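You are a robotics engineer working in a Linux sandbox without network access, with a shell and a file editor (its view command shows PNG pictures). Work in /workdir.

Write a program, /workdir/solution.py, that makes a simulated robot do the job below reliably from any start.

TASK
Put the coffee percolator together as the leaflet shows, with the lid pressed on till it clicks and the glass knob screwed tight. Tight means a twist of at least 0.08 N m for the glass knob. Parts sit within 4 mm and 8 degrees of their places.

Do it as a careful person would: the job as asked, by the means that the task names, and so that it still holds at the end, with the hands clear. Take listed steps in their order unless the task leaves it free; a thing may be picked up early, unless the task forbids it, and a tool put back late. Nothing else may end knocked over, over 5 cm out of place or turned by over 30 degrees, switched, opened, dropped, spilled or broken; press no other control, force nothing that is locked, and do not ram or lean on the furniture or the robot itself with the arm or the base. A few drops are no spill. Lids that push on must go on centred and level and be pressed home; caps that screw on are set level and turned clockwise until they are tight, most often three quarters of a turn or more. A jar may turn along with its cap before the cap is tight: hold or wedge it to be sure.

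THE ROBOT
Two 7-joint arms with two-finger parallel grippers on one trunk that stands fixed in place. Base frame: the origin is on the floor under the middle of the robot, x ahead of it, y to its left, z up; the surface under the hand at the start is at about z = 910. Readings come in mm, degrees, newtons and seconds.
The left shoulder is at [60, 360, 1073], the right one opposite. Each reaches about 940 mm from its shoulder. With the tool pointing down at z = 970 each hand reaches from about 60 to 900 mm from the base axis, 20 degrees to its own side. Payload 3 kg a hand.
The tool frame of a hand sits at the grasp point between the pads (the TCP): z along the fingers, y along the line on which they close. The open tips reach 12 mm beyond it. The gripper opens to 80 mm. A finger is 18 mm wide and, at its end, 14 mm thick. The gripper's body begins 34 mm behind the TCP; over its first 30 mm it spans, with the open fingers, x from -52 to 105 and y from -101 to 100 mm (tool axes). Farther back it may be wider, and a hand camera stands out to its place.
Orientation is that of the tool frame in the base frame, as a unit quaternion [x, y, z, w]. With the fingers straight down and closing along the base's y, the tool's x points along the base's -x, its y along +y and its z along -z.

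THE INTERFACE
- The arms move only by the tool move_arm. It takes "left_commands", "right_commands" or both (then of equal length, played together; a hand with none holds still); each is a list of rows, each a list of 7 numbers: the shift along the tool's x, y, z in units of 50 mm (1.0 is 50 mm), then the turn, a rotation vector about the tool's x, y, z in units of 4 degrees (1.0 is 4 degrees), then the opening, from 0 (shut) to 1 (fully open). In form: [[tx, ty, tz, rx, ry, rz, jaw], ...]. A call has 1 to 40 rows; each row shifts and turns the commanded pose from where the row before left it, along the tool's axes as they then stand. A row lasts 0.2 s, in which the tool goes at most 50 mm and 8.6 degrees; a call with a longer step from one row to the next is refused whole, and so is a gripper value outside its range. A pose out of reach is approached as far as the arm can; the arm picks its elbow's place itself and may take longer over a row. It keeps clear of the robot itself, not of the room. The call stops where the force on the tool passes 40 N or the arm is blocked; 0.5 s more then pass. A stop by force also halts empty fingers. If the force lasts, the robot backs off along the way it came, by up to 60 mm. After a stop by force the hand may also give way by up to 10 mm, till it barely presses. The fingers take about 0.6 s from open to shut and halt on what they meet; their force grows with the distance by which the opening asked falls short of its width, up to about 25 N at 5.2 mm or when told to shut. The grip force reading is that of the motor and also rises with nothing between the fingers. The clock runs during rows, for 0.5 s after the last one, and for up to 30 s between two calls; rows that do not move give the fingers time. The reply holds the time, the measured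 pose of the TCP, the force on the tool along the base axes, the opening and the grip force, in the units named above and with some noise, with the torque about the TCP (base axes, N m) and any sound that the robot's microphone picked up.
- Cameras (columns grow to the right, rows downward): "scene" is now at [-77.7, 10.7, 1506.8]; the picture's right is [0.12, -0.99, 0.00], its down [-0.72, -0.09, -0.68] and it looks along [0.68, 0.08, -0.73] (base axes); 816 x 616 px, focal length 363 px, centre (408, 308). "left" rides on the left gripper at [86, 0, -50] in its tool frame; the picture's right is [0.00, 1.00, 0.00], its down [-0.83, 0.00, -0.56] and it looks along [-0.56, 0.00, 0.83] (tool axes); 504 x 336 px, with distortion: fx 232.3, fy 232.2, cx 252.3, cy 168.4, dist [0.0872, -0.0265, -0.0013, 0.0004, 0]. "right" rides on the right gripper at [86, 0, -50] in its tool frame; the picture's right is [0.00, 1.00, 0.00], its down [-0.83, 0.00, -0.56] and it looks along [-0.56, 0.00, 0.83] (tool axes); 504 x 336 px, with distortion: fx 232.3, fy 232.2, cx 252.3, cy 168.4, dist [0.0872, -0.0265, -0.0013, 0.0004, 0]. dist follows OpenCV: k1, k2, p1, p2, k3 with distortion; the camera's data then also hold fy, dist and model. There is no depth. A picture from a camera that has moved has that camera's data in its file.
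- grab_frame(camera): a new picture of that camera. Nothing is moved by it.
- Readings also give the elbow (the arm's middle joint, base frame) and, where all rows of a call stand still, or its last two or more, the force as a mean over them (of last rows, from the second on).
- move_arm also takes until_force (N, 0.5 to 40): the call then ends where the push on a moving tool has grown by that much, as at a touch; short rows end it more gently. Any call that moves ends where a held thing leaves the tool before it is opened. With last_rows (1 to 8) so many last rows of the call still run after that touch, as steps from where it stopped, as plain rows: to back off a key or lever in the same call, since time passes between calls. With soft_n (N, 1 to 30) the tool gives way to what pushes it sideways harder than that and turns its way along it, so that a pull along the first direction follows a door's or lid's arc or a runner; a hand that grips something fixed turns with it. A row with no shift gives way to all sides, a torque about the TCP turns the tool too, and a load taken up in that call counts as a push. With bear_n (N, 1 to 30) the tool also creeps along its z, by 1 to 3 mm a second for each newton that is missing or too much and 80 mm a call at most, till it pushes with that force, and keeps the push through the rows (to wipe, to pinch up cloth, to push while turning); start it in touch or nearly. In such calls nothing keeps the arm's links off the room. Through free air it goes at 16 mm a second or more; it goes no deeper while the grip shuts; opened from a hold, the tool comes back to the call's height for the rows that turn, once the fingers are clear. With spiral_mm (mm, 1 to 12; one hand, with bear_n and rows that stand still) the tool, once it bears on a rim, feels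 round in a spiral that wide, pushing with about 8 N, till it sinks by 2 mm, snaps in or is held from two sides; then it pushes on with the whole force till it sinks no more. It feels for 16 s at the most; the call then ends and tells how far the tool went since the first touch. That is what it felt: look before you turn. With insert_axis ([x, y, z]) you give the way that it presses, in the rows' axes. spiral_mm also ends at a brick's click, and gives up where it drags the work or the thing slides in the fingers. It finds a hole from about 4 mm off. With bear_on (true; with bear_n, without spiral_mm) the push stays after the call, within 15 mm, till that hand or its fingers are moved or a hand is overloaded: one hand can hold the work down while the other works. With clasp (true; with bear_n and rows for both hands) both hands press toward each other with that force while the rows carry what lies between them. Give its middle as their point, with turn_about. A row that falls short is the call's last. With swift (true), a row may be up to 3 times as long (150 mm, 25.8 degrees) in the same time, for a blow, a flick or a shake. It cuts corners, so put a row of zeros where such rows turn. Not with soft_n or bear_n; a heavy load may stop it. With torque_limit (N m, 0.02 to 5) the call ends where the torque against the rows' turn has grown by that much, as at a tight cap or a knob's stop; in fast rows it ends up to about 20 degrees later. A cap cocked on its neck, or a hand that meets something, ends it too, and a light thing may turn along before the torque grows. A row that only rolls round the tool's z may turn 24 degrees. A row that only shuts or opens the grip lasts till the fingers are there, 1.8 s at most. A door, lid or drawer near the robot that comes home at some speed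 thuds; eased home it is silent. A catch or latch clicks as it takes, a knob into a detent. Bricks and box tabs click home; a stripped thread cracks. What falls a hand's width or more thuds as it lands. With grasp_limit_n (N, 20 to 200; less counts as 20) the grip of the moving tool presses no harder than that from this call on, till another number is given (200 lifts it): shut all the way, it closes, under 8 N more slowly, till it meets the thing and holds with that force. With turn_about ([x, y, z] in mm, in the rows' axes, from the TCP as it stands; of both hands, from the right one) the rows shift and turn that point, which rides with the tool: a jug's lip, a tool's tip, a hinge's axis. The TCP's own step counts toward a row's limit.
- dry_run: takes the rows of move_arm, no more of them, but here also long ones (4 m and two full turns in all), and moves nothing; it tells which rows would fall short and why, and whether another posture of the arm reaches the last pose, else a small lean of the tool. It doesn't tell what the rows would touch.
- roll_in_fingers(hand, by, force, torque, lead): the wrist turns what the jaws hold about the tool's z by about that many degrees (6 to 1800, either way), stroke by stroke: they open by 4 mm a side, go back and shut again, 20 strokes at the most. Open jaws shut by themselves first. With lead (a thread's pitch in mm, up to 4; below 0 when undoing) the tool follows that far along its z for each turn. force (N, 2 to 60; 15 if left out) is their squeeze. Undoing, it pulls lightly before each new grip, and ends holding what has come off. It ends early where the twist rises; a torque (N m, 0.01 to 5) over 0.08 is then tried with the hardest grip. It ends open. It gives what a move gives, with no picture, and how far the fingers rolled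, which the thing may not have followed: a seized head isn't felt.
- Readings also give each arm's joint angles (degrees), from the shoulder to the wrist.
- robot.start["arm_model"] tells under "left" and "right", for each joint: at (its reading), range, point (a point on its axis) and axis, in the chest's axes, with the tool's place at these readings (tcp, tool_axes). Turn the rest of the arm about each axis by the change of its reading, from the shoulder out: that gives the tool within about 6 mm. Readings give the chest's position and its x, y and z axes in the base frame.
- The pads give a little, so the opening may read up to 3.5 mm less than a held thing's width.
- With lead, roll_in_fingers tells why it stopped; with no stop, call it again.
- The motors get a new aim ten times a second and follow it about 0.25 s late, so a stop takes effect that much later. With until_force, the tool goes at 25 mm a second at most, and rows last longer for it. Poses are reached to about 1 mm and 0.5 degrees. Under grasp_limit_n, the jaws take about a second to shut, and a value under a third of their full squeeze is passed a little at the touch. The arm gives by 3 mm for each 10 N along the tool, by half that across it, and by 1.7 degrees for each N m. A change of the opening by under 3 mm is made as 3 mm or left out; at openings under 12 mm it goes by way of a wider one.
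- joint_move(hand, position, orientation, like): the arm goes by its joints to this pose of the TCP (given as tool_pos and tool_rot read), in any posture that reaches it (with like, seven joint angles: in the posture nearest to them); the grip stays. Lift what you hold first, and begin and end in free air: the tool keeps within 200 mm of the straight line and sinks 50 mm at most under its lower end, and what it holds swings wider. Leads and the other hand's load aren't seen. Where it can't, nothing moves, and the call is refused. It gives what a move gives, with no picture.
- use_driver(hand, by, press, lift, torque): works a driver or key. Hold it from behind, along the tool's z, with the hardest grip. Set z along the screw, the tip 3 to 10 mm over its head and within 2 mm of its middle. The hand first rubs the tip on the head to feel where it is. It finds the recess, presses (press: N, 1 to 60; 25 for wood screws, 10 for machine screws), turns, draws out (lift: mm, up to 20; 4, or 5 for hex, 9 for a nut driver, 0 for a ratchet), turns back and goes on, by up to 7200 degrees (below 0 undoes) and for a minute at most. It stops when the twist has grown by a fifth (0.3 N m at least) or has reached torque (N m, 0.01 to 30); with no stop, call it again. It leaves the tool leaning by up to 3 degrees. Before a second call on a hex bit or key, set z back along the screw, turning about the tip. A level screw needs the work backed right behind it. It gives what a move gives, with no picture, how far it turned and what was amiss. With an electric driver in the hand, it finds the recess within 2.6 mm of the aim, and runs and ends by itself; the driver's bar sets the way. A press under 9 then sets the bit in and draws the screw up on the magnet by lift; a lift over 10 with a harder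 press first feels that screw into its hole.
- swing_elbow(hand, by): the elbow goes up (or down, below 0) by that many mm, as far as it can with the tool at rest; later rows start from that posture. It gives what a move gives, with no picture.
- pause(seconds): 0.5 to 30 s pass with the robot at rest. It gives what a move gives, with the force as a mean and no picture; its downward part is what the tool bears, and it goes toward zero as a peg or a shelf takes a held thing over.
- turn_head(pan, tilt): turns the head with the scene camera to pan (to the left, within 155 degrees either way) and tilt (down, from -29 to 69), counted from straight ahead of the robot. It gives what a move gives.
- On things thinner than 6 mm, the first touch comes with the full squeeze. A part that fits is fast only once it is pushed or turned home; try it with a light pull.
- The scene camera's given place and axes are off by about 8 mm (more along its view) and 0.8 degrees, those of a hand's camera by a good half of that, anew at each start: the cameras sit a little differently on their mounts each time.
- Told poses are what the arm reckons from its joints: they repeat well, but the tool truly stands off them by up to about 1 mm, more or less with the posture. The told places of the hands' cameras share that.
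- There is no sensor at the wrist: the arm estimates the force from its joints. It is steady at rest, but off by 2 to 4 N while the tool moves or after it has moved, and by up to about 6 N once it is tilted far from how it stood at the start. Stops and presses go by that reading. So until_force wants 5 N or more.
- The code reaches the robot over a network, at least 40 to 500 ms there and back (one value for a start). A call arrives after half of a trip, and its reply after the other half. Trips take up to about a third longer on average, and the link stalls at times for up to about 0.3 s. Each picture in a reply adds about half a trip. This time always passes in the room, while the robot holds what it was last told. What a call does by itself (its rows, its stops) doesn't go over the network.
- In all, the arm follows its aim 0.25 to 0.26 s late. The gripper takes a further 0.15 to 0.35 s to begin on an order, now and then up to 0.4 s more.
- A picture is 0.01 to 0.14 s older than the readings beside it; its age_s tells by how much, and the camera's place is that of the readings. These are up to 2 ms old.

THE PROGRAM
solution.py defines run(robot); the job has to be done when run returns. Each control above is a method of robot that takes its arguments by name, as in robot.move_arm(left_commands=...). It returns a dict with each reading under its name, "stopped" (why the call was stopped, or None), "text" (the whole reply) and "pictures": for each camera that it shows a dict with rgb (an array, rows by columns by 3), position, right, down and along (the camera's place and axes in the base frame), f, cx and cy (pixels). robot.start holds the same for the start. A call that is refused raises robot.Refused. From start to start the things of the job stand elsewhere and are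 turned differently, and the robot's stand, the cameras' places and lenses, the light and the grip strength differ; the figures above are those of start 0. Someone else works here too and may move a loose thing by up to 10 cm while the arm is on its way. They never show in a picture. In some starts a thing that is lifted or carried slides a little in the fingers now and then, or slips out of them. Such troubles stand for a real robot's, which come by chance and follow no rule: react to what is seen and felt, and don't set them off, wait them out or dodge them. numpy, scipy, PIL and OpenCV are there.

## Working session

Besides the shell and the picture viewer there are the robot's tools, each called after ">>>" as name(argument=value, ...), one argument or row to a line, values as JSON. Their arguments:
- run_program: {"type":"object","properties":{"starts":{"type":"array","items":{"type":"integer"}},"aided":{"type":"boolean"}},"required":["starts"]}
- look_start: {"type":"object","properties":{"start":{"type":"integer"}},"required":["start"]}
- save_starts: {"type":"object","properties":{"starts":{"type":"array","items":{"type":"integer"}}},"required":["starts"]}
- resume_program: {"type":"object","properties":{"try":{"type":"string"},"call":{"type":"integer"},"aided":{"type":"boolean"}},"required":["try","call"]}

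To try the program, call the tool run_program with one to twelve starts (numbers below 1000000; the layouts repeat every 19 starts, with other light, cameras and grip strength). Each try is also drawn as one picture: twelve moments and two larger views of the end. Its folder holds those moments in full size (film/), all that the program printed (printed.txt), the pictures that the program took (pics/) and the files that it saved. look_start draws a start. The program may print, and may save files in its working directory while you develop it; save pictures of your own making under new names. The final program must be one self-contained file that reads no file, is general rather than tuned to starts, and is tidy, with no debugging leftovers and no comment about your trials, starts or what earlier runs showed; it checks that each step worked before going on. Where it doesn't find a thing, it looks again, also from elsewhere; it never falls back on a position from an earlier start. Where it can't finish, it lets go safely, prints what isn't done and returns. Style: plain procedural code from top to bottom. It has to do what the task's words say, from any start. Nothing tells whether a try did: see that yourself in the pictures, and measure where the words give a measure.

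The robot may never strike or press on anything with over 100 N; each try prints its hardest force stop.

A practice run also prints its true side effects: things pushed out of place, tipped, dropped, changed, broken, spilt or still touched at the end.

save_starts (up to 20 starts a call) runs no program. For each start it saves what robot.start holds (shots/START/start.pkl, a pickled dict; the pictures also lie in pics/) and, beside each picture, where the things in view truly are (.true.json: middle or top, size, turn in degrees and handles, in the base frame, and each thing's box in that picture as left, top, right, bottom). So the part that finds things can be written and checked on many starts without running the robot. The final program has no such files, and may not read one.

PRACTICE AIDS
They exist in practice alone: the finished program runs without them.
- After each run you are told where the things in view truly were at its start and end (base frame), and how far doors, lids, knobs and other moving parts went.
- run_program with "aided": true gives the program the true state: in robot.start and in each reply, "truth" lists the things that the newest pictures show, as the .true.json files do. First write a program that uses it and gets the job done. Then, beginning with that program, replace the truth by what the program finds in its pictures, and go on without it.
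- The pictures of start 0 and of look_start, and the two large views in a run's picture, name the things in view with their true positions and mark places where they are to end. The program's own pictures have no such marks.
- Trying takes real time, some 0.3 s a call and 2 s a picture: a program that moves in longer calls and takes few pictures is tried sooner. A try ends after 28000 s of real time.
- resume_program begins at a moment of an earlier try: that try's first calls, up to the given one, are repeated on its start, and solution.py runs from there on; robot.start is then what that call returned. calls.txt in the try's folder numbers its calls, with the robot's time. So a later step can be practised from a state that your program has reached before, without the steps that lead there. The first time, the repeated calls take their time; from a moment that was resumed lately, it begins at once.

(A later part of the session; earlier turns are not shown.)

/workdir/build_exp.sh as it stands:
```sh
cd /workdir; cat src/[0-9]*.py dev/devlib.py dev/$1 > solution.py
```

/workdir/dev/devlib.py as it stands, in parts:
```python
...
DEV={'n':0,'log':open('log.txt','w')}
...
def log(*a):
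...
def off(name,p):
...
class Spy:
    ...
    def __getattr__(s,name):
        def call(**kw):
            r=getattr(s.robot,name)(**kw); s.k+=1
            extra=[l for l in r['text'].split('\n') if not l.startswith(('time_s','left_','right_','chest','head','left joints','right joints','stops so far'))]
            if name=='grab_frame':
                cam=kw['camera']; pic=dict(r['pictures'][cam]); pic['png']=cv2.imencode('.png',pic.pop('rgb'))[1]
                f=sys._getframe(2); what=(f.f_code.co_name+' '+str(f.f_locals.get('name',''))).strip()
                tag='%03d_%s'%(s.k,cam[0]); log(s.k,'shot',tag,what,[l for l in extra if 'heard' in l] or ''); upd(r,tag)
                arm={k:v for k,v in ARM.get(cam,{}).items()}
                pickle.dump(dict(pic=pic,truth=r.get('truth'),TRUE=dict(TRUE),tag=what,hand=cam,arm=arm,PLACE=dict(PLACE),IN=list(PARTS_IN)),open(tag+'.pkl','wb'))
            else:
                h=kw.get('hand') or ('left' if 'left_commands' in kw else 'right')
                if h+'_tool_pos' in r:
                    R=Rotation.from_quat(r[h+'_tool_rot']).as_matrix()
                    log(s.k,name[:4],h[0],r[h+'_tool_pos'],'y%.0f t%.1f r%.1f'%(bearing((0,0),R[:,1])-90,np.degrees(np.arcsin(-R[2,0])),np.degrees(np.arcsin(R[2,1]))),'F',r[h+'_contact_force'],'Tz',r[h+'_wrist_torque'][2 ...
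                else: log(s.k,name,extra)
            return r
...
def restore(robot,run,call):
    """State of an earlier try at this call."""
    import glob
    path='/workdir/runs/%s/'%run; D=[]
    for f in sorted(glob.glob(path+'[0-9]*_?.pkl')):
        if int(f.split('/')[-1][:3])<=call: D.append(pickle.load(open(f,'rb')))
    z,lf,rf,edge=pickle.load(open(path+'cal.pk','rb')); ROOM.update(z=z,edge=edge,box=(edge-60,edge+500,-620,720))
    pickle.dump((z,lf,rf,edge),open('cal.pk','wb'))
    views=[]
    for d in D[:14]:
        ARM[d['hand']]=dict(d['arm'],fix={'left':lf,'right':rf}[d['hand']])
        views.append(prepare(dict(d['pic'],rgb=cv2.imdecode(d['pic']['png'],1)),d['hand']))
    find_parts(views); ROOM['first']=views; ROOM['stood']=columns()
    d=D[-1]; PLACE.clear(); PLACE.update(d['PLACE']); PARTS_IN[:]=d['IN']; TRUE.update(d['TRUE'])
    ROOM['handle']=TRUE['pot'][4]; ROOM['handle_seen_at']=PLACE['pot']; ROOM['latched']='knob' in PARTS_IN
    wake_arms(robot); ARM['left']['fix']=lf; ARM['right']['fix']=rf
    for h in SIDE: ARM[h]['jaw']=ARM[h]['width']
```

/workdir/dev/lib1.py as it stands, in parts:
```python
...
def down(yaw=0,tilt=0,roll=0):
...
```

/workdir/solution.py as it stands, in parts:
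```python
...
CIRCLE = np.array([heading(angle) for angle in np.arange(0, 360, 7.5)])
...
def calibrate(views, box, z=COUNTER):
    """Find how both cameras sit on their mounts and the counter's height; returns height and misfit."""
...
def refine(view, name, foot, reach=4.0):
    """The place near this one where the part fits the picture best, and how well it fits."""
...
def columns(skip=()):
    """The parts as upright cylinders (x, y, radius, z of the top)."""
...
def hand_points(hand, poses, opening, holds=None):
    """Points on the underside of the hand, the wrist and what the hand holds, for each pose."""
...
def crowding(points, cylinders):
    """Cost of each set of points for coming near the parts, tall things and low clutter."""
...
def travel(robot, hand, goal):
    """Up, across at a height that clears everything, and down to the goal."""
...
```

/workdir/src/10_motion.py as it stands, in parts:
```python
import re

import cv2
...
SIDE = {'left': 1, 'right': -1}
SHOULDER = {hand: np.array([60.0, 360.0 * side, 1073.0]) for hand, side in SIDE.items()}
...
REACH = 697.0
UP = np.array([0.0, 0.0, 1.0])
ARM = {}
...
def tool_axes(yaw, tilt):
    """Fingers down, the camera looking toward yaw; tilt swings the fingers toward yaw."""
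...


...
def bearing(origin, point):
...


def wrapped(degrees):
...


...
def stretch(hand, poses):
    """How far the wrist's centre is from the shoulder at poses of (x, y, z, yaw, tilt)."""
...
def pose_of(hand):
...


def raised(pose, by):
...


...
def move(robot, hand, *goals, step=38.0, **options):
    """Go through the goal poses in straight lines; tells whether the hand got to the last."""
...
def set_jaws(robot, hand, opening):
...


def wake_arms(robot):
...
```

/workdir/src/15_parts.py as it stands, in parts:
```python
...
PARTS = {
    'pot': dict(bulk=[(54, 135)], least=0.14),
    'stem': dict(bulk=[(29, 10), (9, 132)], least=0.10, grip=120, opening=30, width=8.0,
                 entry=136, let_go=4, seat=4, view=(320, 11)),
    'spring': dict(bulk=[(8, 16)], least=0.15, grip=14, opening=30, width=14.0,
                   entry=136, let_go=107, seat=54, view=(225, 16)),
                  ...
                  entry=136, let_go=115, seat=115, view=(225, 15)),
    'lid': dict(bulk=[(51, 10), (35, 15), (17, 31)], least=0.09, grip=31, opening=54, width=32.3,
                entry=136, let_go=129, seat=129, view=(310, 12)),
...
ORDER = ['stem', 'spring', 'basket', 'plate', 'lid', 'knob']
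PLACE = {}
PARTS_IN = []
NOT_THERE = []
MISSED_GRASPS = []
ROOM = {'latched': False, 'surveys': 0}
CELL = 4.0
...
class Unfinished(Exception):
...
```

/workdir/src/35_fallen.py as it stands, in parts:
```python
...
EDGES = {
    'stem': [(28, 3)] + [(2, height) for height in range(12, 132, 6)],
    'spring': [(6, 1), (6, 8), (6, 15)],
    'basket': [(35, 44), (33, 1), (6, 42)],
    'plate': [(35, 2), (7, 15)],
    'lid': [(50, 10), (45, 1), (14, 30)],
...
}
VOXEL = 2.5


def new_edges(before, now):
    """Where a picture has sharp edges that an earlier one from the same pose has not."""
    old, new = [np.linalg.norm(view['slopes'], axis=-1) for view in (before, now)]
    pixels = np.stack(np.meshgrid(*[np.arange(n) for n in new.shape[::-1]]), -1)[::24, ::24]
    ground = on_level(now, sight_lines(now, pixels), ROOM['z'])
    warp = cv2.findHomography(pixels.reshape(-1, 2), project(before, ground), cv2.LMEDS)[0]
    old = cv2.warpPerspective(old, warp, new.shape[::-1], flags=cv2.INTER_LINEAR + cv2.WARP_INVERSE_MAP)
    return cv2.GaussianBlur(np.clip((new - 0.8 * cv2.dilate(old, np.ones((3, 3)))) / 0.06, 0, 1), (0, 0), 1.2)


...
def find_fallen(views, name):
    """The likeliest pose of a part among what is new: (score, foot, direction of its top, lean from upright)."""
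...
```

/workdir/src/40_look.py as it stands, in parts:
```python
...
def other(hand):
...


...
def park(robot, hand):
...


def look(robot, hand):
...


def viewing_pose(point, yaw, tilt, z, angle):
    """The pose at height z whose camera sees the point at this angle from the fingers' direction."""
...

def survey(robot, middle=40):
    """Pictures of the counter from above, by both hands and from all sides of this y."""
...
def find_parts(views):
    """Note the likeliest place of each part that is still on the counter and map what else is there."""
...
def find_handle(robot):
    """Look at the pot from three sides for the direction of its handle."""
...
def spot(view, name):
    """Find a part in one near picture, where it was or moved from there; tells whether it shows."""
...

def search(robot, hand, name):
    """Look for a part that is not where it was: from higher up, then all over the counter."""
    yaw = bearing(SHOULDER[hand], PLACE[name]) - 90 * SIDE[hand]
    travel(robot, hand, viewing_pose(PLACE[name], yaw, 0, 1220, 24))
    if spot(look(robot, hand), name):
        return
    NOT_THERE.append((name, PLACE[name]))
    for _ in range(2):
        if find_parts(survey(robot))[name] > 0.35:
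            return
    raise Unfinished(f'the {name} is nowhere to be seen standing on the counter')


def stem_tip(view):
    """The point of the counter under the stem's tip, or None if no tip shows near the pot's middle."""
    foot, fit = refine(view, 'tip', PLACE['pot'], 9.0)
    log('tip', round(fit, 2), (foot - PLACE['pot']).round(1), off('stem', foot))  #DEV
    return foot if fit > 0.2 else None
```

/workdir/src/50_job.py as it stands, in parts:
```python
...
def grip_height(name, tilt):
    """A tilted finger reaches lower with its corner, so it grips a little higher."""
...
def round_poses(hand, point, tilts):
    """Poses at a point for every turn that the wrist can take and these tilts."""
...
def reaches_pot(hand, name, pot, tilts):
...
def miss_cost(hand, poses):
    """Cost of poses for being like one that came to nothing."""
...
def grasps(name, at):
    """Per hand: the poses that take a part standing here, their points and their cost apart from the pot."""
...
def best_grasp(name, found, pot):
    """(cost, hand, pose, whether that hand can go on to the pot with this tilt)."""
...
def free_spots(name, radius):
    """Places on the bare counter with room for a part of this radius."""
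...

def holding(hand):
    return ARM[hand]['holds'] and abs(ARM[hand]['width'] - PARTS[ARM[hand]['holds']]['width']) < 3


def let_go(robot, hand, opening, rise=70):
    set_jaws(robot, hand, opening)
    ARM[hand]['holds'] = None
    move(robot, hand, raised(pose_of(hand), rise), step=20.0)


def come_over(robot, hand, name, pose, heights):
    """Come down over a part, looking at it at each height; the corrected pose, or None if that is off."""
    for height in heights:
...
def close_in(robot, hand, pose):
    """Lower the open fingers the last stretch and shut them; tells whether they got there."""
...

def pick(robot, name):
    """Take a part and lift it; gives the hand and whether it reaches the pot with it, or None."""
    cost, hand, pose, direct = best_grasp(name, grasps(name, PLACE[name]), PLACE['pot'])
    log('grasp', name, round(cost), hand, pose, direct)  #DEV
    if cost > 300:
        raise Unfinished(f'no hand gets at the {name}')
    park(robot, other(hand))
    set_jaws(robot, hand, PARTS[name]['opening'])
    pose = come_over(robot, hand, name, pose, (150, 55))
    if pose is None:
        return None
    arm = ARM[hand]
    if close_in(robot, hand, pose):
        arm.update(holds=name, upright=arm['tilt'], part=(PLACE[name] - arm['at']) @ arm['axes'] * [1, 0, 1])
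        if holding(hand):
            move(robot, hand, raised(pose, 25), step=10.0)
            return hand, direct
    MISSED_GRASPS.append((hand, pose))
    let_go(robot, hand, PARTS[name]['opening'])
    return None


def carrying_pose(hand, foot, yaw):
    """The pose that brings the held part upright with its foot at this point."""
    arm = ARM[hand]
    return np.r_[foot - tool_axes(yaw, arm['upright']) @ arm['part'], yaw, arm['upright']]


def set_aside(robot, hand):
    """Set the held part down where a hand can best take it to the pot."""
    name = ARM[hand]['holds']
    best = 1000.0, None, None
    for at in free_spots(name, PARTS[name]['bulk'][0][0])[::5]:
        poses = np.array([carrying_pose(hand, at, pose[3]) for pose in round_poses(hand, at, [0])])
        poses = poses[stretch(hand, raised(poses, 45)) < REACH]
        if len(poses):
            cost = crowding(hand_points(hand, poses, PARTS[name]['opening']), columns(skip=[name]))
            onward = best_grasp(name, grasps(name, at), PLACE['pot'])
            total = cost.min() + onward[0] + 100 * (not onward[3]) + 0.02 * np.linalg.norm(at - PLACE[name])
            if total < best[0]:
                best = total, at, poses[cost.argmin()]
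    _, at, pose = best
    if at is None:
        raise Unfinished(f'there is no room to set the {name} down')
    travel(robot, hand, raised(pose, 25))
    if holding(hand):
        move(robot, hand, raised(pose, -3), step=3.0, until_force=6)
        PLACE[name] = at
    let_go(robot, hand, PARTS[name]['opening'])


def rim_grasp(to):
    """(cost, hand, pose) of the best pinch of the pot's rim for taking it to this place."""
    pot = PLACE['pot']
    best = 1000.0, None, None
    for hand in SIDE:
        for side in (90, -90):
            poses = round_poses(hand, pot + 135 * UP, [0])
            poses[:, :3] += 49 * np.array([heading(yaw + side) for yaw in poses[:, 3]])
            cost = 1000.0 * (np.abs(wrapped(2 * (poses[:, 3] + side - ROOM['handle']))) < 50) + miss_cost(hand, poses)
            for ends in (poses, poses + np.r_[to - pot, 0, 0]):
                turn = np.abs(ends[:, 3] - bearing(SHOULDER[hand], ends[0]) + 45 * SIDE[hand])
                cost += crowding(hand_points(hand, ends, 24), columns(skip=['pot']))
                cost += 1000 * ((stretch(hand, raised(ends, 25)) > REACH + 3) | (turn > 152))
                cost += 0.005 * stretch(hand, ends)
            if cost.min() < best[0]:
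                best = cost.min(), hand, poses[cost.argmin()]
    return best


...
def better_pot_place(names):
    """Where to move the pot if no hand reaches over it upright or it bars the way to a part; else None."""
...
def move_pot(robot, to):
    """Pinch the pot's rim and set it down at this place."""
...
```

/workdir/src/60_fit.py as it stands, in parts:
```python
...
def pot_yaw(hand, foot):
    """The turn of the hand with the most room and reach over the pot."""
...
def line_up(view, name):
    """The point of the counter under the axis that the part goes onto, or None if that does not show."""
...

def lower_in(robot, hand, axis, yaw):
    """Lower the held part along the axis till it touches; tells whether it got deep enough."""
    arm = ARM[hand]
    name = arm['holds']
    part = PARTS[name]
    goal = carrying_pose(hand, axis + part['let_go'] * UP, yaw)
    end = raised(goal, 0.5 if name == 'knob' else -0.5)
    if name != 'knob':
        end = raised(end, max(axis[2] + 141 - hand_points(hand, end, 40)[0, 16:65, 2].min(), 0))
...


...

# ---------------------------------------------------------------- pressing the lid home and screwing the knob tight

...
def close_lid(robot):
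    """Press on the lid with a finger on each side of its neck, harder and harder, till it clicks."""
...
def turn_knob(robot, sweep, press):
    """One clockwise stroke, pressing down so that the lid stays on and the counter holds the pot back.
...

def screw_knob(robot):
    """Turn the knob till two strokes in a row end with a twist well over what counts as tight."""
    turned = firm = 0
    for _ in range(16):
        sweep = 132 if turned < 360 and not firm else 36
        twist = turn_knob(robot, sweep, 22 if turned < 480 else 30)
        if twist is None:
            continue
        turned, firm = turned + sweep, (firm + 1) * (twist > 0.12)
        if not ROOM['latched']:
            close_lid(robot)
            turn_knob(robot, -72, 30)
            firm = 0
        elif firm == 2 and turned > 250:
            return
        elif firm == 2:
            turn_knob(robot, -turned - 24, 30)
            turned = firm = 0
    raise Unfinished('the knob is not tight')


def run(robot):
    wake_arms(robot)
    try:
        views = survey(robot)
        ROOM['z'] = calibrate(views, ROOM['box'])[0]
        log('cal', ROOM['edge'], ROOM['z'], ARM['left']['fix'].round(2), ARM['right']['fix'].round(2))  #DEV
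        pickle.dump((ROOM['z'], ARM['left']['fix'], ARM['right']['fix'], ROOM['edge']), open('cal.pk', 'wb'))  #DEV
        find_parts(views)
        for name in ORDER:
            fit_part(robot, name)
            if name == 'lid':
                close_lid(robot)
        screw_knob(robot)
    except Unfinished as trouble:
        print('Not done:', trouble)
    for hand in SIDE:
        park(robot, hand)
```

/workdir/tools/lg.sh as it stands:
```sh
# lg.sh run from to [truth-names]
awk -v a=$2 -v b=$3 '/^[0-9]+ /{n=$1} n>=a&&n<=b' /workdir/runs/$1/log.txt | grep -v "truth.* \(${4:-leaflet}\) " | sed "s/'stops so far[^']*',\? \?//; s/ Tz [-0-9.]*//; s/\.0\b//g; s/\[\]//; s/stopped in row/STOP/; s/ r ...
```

View /workdir/dev/out.png

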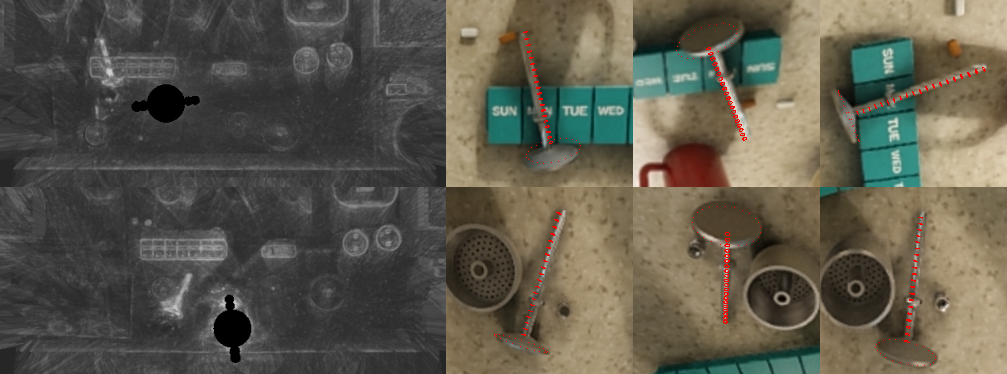

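```bash
cd /workdir && python - <<'EOF'
def sub(f,a,b,n=1):
    s=open(f).read(); assert s.count(a)>=1,(f,a); open(f,'w').write(s.replace(a,b) if n==0 else s.replace(a,b,n))
def cut(f,a,b,new):
    s=open(f).read(); i=s.index(a); j=s.index(b,i) if b else len(s); open(f,'w').write(s[:i]+new+s[j:])
sub('src/35_fallen.py','new - 0.8 * cv2','new - 1.1 * cv2')
sub('src/15_parts.py',"least=0.09, grip=31","least=0.09, grip=33")
sub('src/15_parts.py',"ROOM = {'latched': False, 'surveys': 0}","ROOM = {'latched': False}")
cut('src/40_look.py','def search(robot','def stem_tip','''def search(robot, hand, name):
    """Look for a part that is not where it was: from higher up, then all over the counter."""
    yaw = bearing(SHOULDER[hand], PLACE[name]) - 90 * SIDE[hand]
    travel(robot, hand, viewing_pose(PLACE[name], yaw, 0, 1220, 24))
    if not spot(look(robot, hand), name):
        NOT_THERE.append((name, PLACE[name]))
        search_counter(robot, name)


def search_counter(robot, name):
    """Survey the counter anew for a part, and stand it up if it has fallen over."""
    for middle in (40, 40, -5, 85):
        views = survey(robot, middle)
        standing = find_parts(views)[name]
        if middle == 40 and name != 'pot':
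            score, foot, direction, lean = find_fallen(views, name)
            if score > 0.3 and lean > 45 and standing < 0.5:
                if stand_up(robot, name, foot, direction, lean):
                    return
                continue
        if standing > 0.4:
            return
    raise Unfinished(f'the {name} was not found standing on the counter and could not be stood up')


''')
cut('src/40_look.py','def stem_tip',None,'''def stem_tip(view, reach=9.0):
    """The point of the counter under the stem's tip, or None if no tip shows near the pot's middle."""
    foot, fit = refine(view, 'tip', PLACE['pot'], reach)
    log('tip', round(fit, 2), (foot - PLACE['pot']).round(1), off('stem', foot))  #DEV
    return foot if fit > 0.2 else None
''')
f='src/50_job.py'
cut(f,'def holding(hand)','def let_go','''def holding(hand):
    return ARM[hand]['holds'] and abs(ARM[hand]['width'] - ARM[hand]['held_width']) < 3


def take_hold(hand, name, foot, width):
    """Note how the part lies in the shut fingers; tells whether they are as far apart as it is wide."""
    arm = ARM[hand]
    arm.update(holds=name, held_width=width, upright=arm['tilt'], part=(foot - arm['at']) @ arm['axes'] * [1, 0, 1])
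    return holding(hand)


''')
cut(f,'def pick(robot','def carrying_pose','''def pick(robot, name, hand, pose):
    """Take a standing part and lift it a little; tells whether the fingers got hold of it."""
    park(robot, other(hand))
    set_jaws(robot, hand, PARTS[name]['opening'])
    pose = come_over(robot, hand, name, pose, (150, 55))
    if pose is None:
        return False
    if close_in(robot, hand, pose) and take_hold(hand, name, PLACE[name], PARTS[name]['width']):
        move(robot, hand, raised(pose, 25), step=10.0)
        return True
    MISSED_GRASPS.append((hand, pose))
    let_go(robot, hand, PARTS[name]['opening'])
    return False


''')
cut(f,'def set_aside','def rim_grasp','''def set_down(robot, hand, at, pose):
    """Set the held part down with this pose, unless it is lost on the way; tells whether it is there."""
    arm = ARM[hand]
    name = arm['holds']
    if not holding(hand) or not travel(robot, hand, raised(pose, 25)) or not holding(hand):
        return False
    move(robot, hand, raised(pose, -2), step=3.0, until_force=6)
    PLACE[name] = at
    let_go(robot, hand, min(arm['held_width'] + 24, 80))
    return True


def set_aside(robot, hand, avoid=None):
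    """Set the held part down where a hand can best take it to the pot, away from the point to avoid."""
    name = ARM[hand]['holds']
    options = []
    for at in free_spots(name, PARTS[name]['bulk'][0][0])[::5]:
        poses = np.array([carrying_pose(hand, at, pose[3]) for pose in round_poses(hand, at, [0])])
        poses = poses[stretch(hand, raised(poses, 45)) < REACH]
        if len(poses) and (avoid is None or np.linalg.norm(at - avoid) > 130):
            cost = crowding(hand_points(hand, poses, PARTS[name]['opening']), columns(skip=[name]))
            cost += 0.1 * np.abs(poses[:, 4]) * np.abs(poses[:, 3] - bearing(SHOULDER[hand], at) + 60 * SIDE[hand]) / 90
            onward = best_grasp(name, grasps(name, at), PLACE['pot'])
            total = cost.min() + onward[0] + 100 * (not onward[3]) + 0.02 * np.linalg.norm(at - PLACE[name])
            options.append((total, at, poses[cost.argmin()]))
    for total, at, pose in sorted(options, key=lambda option: option[0])[:3]:
        log('aside', name, round(total), at, pose)  #DEV
        if set_down(robot, hand, at, pose) or not holding(hand):
            return
        move(robot, hand, raised(pose_of(hand), 40))
    raise Unfinished(f'there is no room to set the {name} down')


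def stand_up(robot, name, foot, direction, lean):
    """Take a fallen part across its axis, swing it upright with the wrist and set it down; tells whether it was."""
    waists, width, (least, most) = LYING.get(name, ((), 0, (0, 0)))
    turned = Rotation.from_euler('ZY', [direction, lean], degrees=True)
    opening = min(width + 20, 80)
    best = 600.0, None, None, None
    for hand, waist, sense, tilt in itertools.product(SIDE, waists, (1, -1), (-36, -24, -12, 0, 12, 22)):
        middle = bearing(SHOULDER[hand], foot) - 47 * SIDE[hand]
        turn = wrapped(direction + 90 * (1 - sense) - middle)
        pose = np.r_[foot + turned.apply(waist * UP), middle + turn, tilt]
        points = hand_points(hand, pose, opening)
        short = max(ROOM['z'] + 2 - points[0, :16, 2].min(), 0)
        pose, points = raised(pose, short), points + short * UP
        end = np.clip(tilt + sense * lean, least, most)
        cost = crowding(points, columns(skip=[name]))[0] + miss_cost(hand, pose[None]) + 2 * short
        cost += 0.08 * (tilt + sense * lean - end) ** 2 + 0.01 * stretch(hand, pose)
        cost += 1000 * (abs(turn) > 150 or stretch(hand, raised(pose, 40)) > REACH or points[..., 2].min() < ROOM['z'])
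        if cost < best[0]:
            best = cost, hand, pose, end
    _, hand, pose, end = best
    log('stand_up', name, best)  #DEV
    if hand is None:
        return False
    arm = ARM[hand]
    PLACE[name] = np.r_[foot[:2], ROOM['z']]
    set_jaws(robot, hand, opening)
    travel(robot, hand, raised(pose, 90))
    look(robot, hand)  #DEV
    if not close_in(robot, hand, pose) or not take_hold(hand, name, foot, width):
        MISSED_GRASPS.append((hand, pose))
        let_go(robot, hand, opening)
        return False
    body = foot + turned.apply(np.vstack([radius * CIRCLE + height * UP for radius, height in EDGES[name]]))
    body = (body - arm['at']) @ arm['axes'] @ tool_axes(0, end).T
    lowest = min(body[:, 2].min() - 1, hand_points(hand, [0, 0, 1000, 0, end], opening)[0, :65, 2].min() - 1005)
    arm.update(upright=end, part=np.r_[body[:len(CIRCLE), :2].mean(0), lowest] @ tool_axes(0, end))
    move(robot, hand, raised(pose, 40), step=10.0)
    set_aside(robot, hand)
    if arm['holds']:
        let_go(robot, hand, opening)
        return False
    return True


def clear_the_way(robot, name):
    """Set aside the loose part that most bars the way to this one; tells whether there was one."""
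    options = []
    for neighbour in [part for part in PLACE if part not in (name, 'pot')]:
        at = PLACE.pop(neighbour)
        cost = best_grasp(name, grasps(name, PLACE[name]), PLACE['pot'])[0]
        PLACE[neighbour] = at
        taking, hand, pose, _ = best_grasp(neighbour, grasps(neighbour, at), PLACE['pot'])
        if max(cost, taking) < 300:
            options.append((cost + taking, neighbour, hand, pose))
    if options:
        _, neighbour, hand, pose = min(options, key=lambda option: option[0])
        if pick(robot, neighbour, hand, pose):
            set_aside(robot, hand, avoid=PLACE[name])
        if ARM[hand]['holds']:
            let_go(robot, hand, 60)
            search_counter(robot, neighbour)
    return bool(options)


''')
sub('src/35_fallen.py',"VOXEL = 2.5\n","""# Of a part on its side: where along its axis it may be taken, its width there, and how far the hand may tilt to set it down.
LYING = {
    'stem': ((84, 96, 108), 8.0, (-65, 55)),
    'spring': ((8,), 14.0, (-45, 24)),
    'basket': ((22,), 70.0, (-55, 32)),
    'knob': ((15,), 32.8, (-45, 24)),
}
VOXEL = 2.5
""")
sub('src/10_motion.py','import re\n','import itertools\nimport re\n')
f='src/60_fit.py'
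cut(f,'def lower_in','# ---------------------------------------------------------------- pressing','''def lowest_pose(hand, axis, height, yaw):
    """The pose that brings the held part's foot down to this height, or as near as the pot's rim lets the hand."""
    pose = carrying_pose(hand, axis + height * UP, yaw)
    return raised(pose, max(axis[2] + 141 - hand_points(hand, pose, 40)[0, 16:65, 2].min(), 0))


def lower_in(robot, hand, axis, yaw):
    """Lower the held part along the axis till it touches; tells whether it got deep enough."""
    arm = ARM[hand]
    name = arm['holds']
    part = PARTS[name]
    move(robot, hand, lowest_pose(hand, axis, part['let_go'] + (0.5 if name == 'knob' else -0.5), yaw),
         step=2.5, until_force=6)
    short = arm['at'][2] - carrying_pose(hand, axis + part['let_go'] * UP, yaw)[2]
    log('depth', name, round(short, 1))  #DEV
    if name not in ('lid', 'knob') and short > 0.5 * (part['entry'] - part['let_go']):
        return False
    if name == 'basket' and np.linalg.norm(PLACE['pot'] - axis) > 1.5:
        move(robot, hand, pose_of(hand) + np.r_[PLACE['pot'] - axis, 0, 0], step=1.5)
    return True


def put_in(robot, hand):
    """Carry the held part over the pot, line it up and lower it; tells whether it was let go in its place."""
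    arm = ARM[hand]
    name = arm['holds']
    part = PARTS[name]
    for attempt in range(5):
        pot = PLACE['pot']
        if not holding(hand) or not reaches_pot(hand, name, pot, arm['upright'])[0]:
            break
        yaw = pot_yaw(hand, pot + part['entry'] * UP)
        height, angle = part['view']
        travel(robot, hand, viewing_pose(pot + 135 * UP, yaw, arm['upright'], pot[2] + height + 15 * attempt, angle))
        axis = line_up(look(robot, hand), name) if holding(hand) else None
        if axis is None:
            continue
        move(robot, hand, *[carrying_pose(hand, axis + (part['entry'] + by) * UP, yaw) for by in (22, 8)], step=15.0)
        look(robot, hand)  #DEV
        if holding(hand) and lower_in(robot, hand, axis, yaw) and holding(hand):
            look(robot, hand)  #DEV
            let_go(robot, hand, part['opening'], 45)
            return True
        move(robot, hand, carrying_pose(hand, axis + (part['entry'] + 22) * UP, yaw), step=10.0)
    if holding(hand):
        set_aside(robot, hand)
    if not arm['holds']:
        search(robot, hand, 'pot')
    return False


def seat_error(view, name):
    """How far the picture shows the part off the pot's axis, or None if it does not show it at its height."""
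    if not spot(view, 'pot'):
        return None
    if name in ('stem', 'spring'):
        tip = stem_tip(view, 17.0 if name == 'stem' else 9.0)
        return None if tip is None else tip - PLACE['pot']
    foot, fit = refine(view, name, PLACE['pot'] + PARTS[name]['seat'] * UP)
    log('sits', name, round(fit, 2), (foot - PLACE['pot']).round(1))  #DEV
    return (foot - PLACE['pot']) * [1, 1, 0] if fit > {'basket': 0.3, 'plate': 0.3, 'lid': 0.2, 'knob': 0.1}[name] else None


def look_at_seat(robot, hand, name):
    """Look at the pot, from other sides if need be; gives the part's seat_error."""
    PARTS_IN.append(name)
    at = PLACE.pop(name)
    poses = [(ARM[hand]['yaw'], ARM[hand]['tilt'])]
    poses += [(bearing(SHOULDER[hand], PLACE['pot']) + turn * SIDE[hand], 0) for turn in (-90, 0)]
    for yaw, tilt in poses:
        travel(robot, hand, viewing_pose(PLACE['pot'] + 135 * UP, yaw, tilt, PLACE['pot'][2] + 235, 22))
        error = seat_error(look(robot, hand), name)
        if error is not None:
            break
    PLACE[PARTS_IN.pop()] = at
    return error


def take_back(robot, hand, name, axis):
    """Grip a part that sits wrong in the pot and lift it clear; tells whether the fingers got hold of it."""
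    arm, part = ARM[hand], PARTS[name]
    arm['part'] = -grip_height(name, arm['upright']) * UP @ tool_axes(0, arm['upright'])
    pose = lowest_pose(hand, axis, part['seat'] + 2 * (name == 'lid'), pot_yaw(hand, axis + part['entry'] * UP))
    set_jaws(robot, hand, part['opening'])
    travel(robot, hand, raised(pose, 60))
    if close_in(robot, hand, pose) and take_hold(hand, name, axis + part['seat'] * UP, part['width']):
        move(robot, hand, raised(pose, part['entry'] - part['seat'] + 22), step=10.0)
        return True
    let_go(robot, hand, part['opening'])
    return False


def bring_to_pot(robot, hand, name):
    """Put the held part in and see that it sits right; tells whether it does, else it is back on the counter."""
    arm = ARM[hand]
    for _ in range(4):
        if not put_in(robot, hand):
            if not arm['holds']:
                return False
            log('LOST', name)  #DEV
            let_go(robot, hand, 60)
            if np.linalg.norm((arm['at'] - PLACE['pot'])[:2]) > 70:
                break
        error = look_at_seat(robot, hand, name)
        if error is not None and (name != 'stem' or np.linalg.norm(error) < 3):
            return True
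        if name == 'spring' or not take_back(robot, hand, name, PLACE['pot'] + (0 if error is None else error)):
            break
    else:
        raise Unfinished(f'the {name} does not sit right in the pot')
    search_counter(robot, name)
    return False


def fit_part(robot, name):
    looked_again = False
    for _ in range(16):
        if np.linalg.norm(PLACE['pot'] - ROOM['handle_seen_at']) > 10:
            find_handle(robot)
        to = better_pot_place(ORDER[ORDER.index(name):]) if name != 'knob' else None
        if to is not None:
            move_pot(robot, to)
            continue
        cost, hand, pose, direct = best_grasp(name, grasps(name, PLACE[name]), PLACE['pot'])
        log('grasp', name, round(cost), hand, pose, direct)  #DEV
        if cost > 300:
            if not clear_the_way(robot, name):
                if looked_again:
                    raise Unfinished(f'no hand gets at the {name}')
                NOT_THERE.append((name, PLACE[name]))
                search_counter(robot, name)
                looked_again = True
        elif not pick(robot, name, hand, pose):
            continue
        elif not direct:
            set_aside(robot, hand)
            if ARM[hand]['holds']:
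                log('LOST', name)  #DEV
                let_go(robot, hand, 60)
                search_counter(robot, name)
        elif bring_to_pot(robot, hand, name):
            PARTS_IN.append(name)
            del PLACE[name]
            return
    raise Unfinished(f'the {name} would not go into its place')


''')
cut(f,'def screw_knob',None,'''def screw_knob(robot):
    """Turn the knob past its thread's one turn, till two strokes in a row end with a twist well over tight."""
    turned = firm = 0
    for _ in range(18):
        sweep = 132 if turned < 360 else 36
        twist = turn_knob(robot, sweep, 16 if turned < 240 else 22 if turned < 480 else 28)
        if twist is None:
            continue
        turned, firm = turned + sweep, (firm + 1) * (twist > 0.12)
        if not ROOM['latched']:
            close_lid(robot)
            turn_knob(robot, -72, 28)
            turned, firm = turned - 72, 0
        elif firm == 2 and turned > 360:
            return
        elif firm == 2:
            turn_knob(robot, -132, 28)
            turned = firm = 0
    raise Unfinished('the knob is not tight')


def clear_hands(robot):
    """Put back what a hand still holds and take both hands away."""
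    for hand in SIDE:
        name = ARM[hand]['holds']
        if name and not set_down(robot, hand, PLACE[name], carrying_pose(hand, PLACE[name], ARM[hand]['yaw'])):
            let_go(robot, hand, 80)
        park(robot, hand)


def run(robot):
    wake_arms(robot)
    try:
        views = ROOM['first'] = survey(robot)
        ROOM['z'] = calibrate(views, ROOM['box'])[0]
        log('cal', ROOM['edge'], ROOM['z'], ARM['left']['fix'].round(2), ARM['right']['fix'].round(2))  #DEV
        pickle.dump((ROOM['z'], ARM['left']['fix'], ARM['right']['fix'], ROOM['edge']), open('cal.pk', 'wb'))  #DEV
        find_parts(views)
        for name in ORDER:
            fit_part(robot, name)
            if name == 'lid':
                close_lid(robot)
        screw_knob(robot)
    except (Unfinished, robot.Refused) as trouble:
        print('Not done:', trouble, '- in the pot so far:', ', '.join(PARTS_IN) or 'nothing')
    clear_hands(robot)
''')
sub('dev/devlib.py',"            r=getattr(s.robot,name)(**kw); s.k+=1\n","""            for hh in SIDE:
                if name=='move_arm' and hh+'_commands' in kw and DROP.get(ARM[hh]['holds']) and (sys._getframe(2).f_code.co_name,sys._getframe(3).f_code.co_name)==('travel','put_in'):
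                    rows=kw[hh+'_commands']; k=min(DROP[ARM[hh]['holds']].pop(0),len(rows)-2); log('DROP',ARM[hh]['holds'],k,len(rows))
                    kw[hh+'_commands']=rows[:k]+[r[:6]+[min(1,(ARM[hh]['width']+8)/80)] for r in rows[k:k+4]]+[[0]*7]*4
            r=getattr(s.robot,name)(**kw); s.k+=1
""")
sub('dev/devlib.py',"TRUE={}\n","TRUE={}; DROP={}\n")
sub('dev/devlib.py',"; ROOM['stood']=columns()","")
EOF
cat > dev/x6.py <<'EOF'
def run(robot):
    robot=Spy(robot); y=robot.start['left_tool_pos'][1]
    restore(robot,*(('026_start103',77) if abs(y-219)<2 else ('027_start108',44) if abs(y-346)<2 else ('027_start109',44)))
    let_go(robot,'left',60); search_counter(robot,'stem'); fit_part(robot,'stem')
EOF
sh build_exp.sh x6.py; python -m pyflakes solution.py | grep -v "redefinition\|multiple"
```

```text
python3.13: No module named pyflakes
```

>>> resume_program(
  try="026_start103",
  call=77,
  aided=true,
)

```text
start 103: the program crashed; ended at 579 s after 147 calls; force stops 2, the hardest at 40 N; side effects: perc stem on the floor; picture: runs/030_start103/film.png
truly, at the start (base frame, mm): percolator pot middle [754.0, 47.0, 977.0], turned 6.0 degrees; pump stem middle [658.0, 221.0, 976.0], turned 76.0 degrees; basket spring middle [732.0, 154.0, 918.0], turned -173.0 degrees; coffee basket middle [778.0, 229.0, 933.0], turned -81.0 degrees; spreader plate middle [779.0, -101.0, 918.0], turned 15.0 degrees; percolator lid middle [767.0, -266.0, 925.0], turned 62.0 degrees; glass knob middle [658.0, -243.0, 925.0], turned 78.0 degrees
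truly, at the end (base frame, mm): percolator pot middle [662.0, 22.0, 977.0], turned 6.0 degrees; pump stem middle [-67.0, 610.0, 66.0], turned 32.0 degrees; basket spring middle [732.0, 154.0, 918.0], turned -173.0 degrees; coffee basket middle [778.0, 229.0, 933.0], turned -81.0 degrees; spreader plate middle [779.0, -101.0, 918.0], turned 15.0 degrees; percolator lid middle [767.0, -266.0, 925.0], turned 62.0 degrees; glass knob middle [658.0, -243.0, 925.0], turned 78.0 degrees
truly, parts that move: saturday lid of the morning pill organizer turns from 0 (shut) to 110 (open) degrees: -0 at the start, -0 to -0 on the way, -0 at the end; friday lid of the morning pill organizer turns from 0 (shut) to 110 (open) degrees: -0 at the start, -0 to -0 on the way, -0 at the end; thermometer button slides from 0 (shut) to 4 (open) mm: -0 at the start, -0 to -0 on the way, -0 at the end; thursday lid of the morning pill organizer turns from 0 (shut) to 110 (open) degrees: -0 at the start, -0 to -0 on the way, -0 at the end; wednesday lid of the morning pill organizer turns from 0 (shut) to 110 (open) degrees: -0 at the start, -0 to -0 on the way, -0 at the end; tuesday lid of the morning pill organizer turns from 0 (shut) to 110 (open) degrees: -0 at the start, -0 to -0 on the way, -0 at the end; monday lid of the morning pill organizer turns from 0 (shut) to 110 (open) degrees: -0 at the start, -0 to -0 on the way, -0 at the end; sunday lid of the morning pill organizer turns from 0 (shut) to 110 (open) degrees: -0 at the start, -0 to -0 on the way, -0 at the end
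Traceback (most recent call last):
  File "solution.py", line 1447, in run
    let_go(robot,'left',60); search_counter(robot,'stem'); fit_part(robot,'stem')
                             ~~~~~~~~~~~~~~^^^^^^^^^^^^^^
  File "solution.py", line 811, in search_counter
    raise Unfinished(f'the {name} was not found standing on the counter and could not be stood up')
<run_path>.Unfinished: the stem was not found standing on the counter and could not be stood up
```

```bash
cd /workdir; W=210 sh tools/lg.sh 030_start103 33 52 'leaflet\|pot\|spring\|basket\|plate\|lid\|knob' | grep -v "^found" | tail -28
```

```text
33 r [714.1, -289.6, 1219.9] y-80 t-15.2 F [-4.8, -1.1, -0.8] w 80.1 t 285.9  
34 shot 034_r survey 
35 r [340.2, -469.9, 1259.7] y0 t-0.2 F [-1.6, -1.4, -0.3] w 80.1 t 289.7  
fallen stem [33.7 29.3 40.1 40.1 39.7 32.9 35.9 37.9] [640.8 402.9 911.  -96.  102.6]
stand_up stem (np.float64(414.9606180001239), 'left', array([636.7, 364.3, 928. , -96. , -36. ]), np.float64(55))
36 l [340.1, 469.7, 1260.1] y0 t0 F [-0.6, -0.2, 0.2] w 27.7 t 321.5  
37 l [636.9, 364.9, 1027.6] y-96 t-36.1 F [-3.3, 0.8, -0.1] w 27.7 t 327.1  ['STOP 25 (left hand): the force on the tool passed its limit at 40 N (the readings are from after the stop); the commanded pose is no
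38 shot 038_l stand_up stem 
39 l [636.4, 363.4, 957.6] y-96 t-36.2 F [-2, 0.3, -0.7] w 27.7 t 328.4  
40 l [637.3, 363.9, 927.5] y-96 t-36.1 F [-3.1, -0.7, 0.8] w 27.7 t 330.4 {'until_force': 8} 
41 l [637.3, 363.8, 927.4] y-96 t-36.1 F [-2.4, -0.5, 0.2] w 0 t 332  
42 l [637.3, 363.8, 927.5] y-96 t-36.1 F [-2.3, -0.6, 0.2] w 28.1 t 333.6  
43 l [636.8, 364.1, 998] y-96 t-36.1 F [-1.6, 0.4, -0.4] w 28.1 t 335.1  
44 l [339.1, 469.8, 1260.2] y0 t0.2 F [0.7, 1.1, 0.8] w 28.1 t 340.3  
45 l [339.4, 469.7, 1260] y0 t0.1 F [0.8, 1.1, 0.8] w 79.7 t 342.3  
46 l [580.1, 169.7, 1219.8] y-90 t-15 F [-1.6, -1.2, 1.1] w 79.7 t 346.1  
47 shot 047_l survey 
48 l [733.4, 440.1, 1220.4] y-100 t-19.8 F [-2.3, -0.7, 0] w 79.7 t 348.9  
49 shot 049_l survey 
50 l [858.5, 439.4, 1219.7] y-180 t-25 F [-1.2, -0.8, -0.8] w 79.7 t 352.4  
51 shot 051_l survey 
52 l [873.6, 189.5, 1220.4] y-195 t-35.2 F [-0.9, -0.6, -0.4] w 79.7 t 354.8  
```

```bash
cd /workdir && ls && ls src dev tools && cat build_dev.sh build_final.sh build_exp.sh && wc -l src/*
```

```text
build_dev.sh
build_exp.sh
build_final.sh
dev
pics
runs
shots
solution.py
src
start0
tools
view
dev:
cam.py
devlib.py
e1.py
e10.py
e2.py
e3.py
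e4.py
e5.py
e6.py
e7.py
e8.py
e9.py
explib.py
lib0.py
lib1.py
off.py
old_job.py
out.png
recal.py
stubs.py
t1.py
t10.py
t11.py
t12.py
t13.py
t14.py
t15.py
t16.py
t17.py
t18.py
t19.py
t2.py
t20.py
t21.py
t22.py
t23.py
t24.py
t25.py
t26.py
t3.py
t30.py
t4.py
t5.py
t6.py
t7.py
t8.py
t9.py
x1.py
x2.py
x3.py
x4.py
x5.py
x6.py

src:
10_motion.py
15_parts.py
20_camera.py
25_find.py
30_room.py
35_fallen.py
40_look.py
50_job.py
60_fit.py

tools:
lg.sh
mont.py
shots.py
sum.sh
tab.py
tab2.py
cd /workdir; cat src/[0-9]*.py dev/devlib.py > solution.py; python -m pyflakes solution.py 2>/dev/null; python -c "import ast;ast.parse(open('solution.py').read())"
cd /workdir; cat src/[0-9]*.py | grep -v '#DEV$' > solution.py; python -m pyflakes solution.py 2>/dev/null; python -c "import ast;ast.parse(open('solution.py').read())"
cd /workdir; cat src/[0-9]*.py dev/devlib.py dev/$1 > solution.py
  133 src/10_motion.py
   35 src/15_parts.py
  136 src/20_camera.py
  163 src/25_find.py
  132 src/30_room.py
   70 src/35_fallen.py
  149 src/40_look.py
  297 src/50_job.py
  262 src/60_fit.py
 1377 total
```

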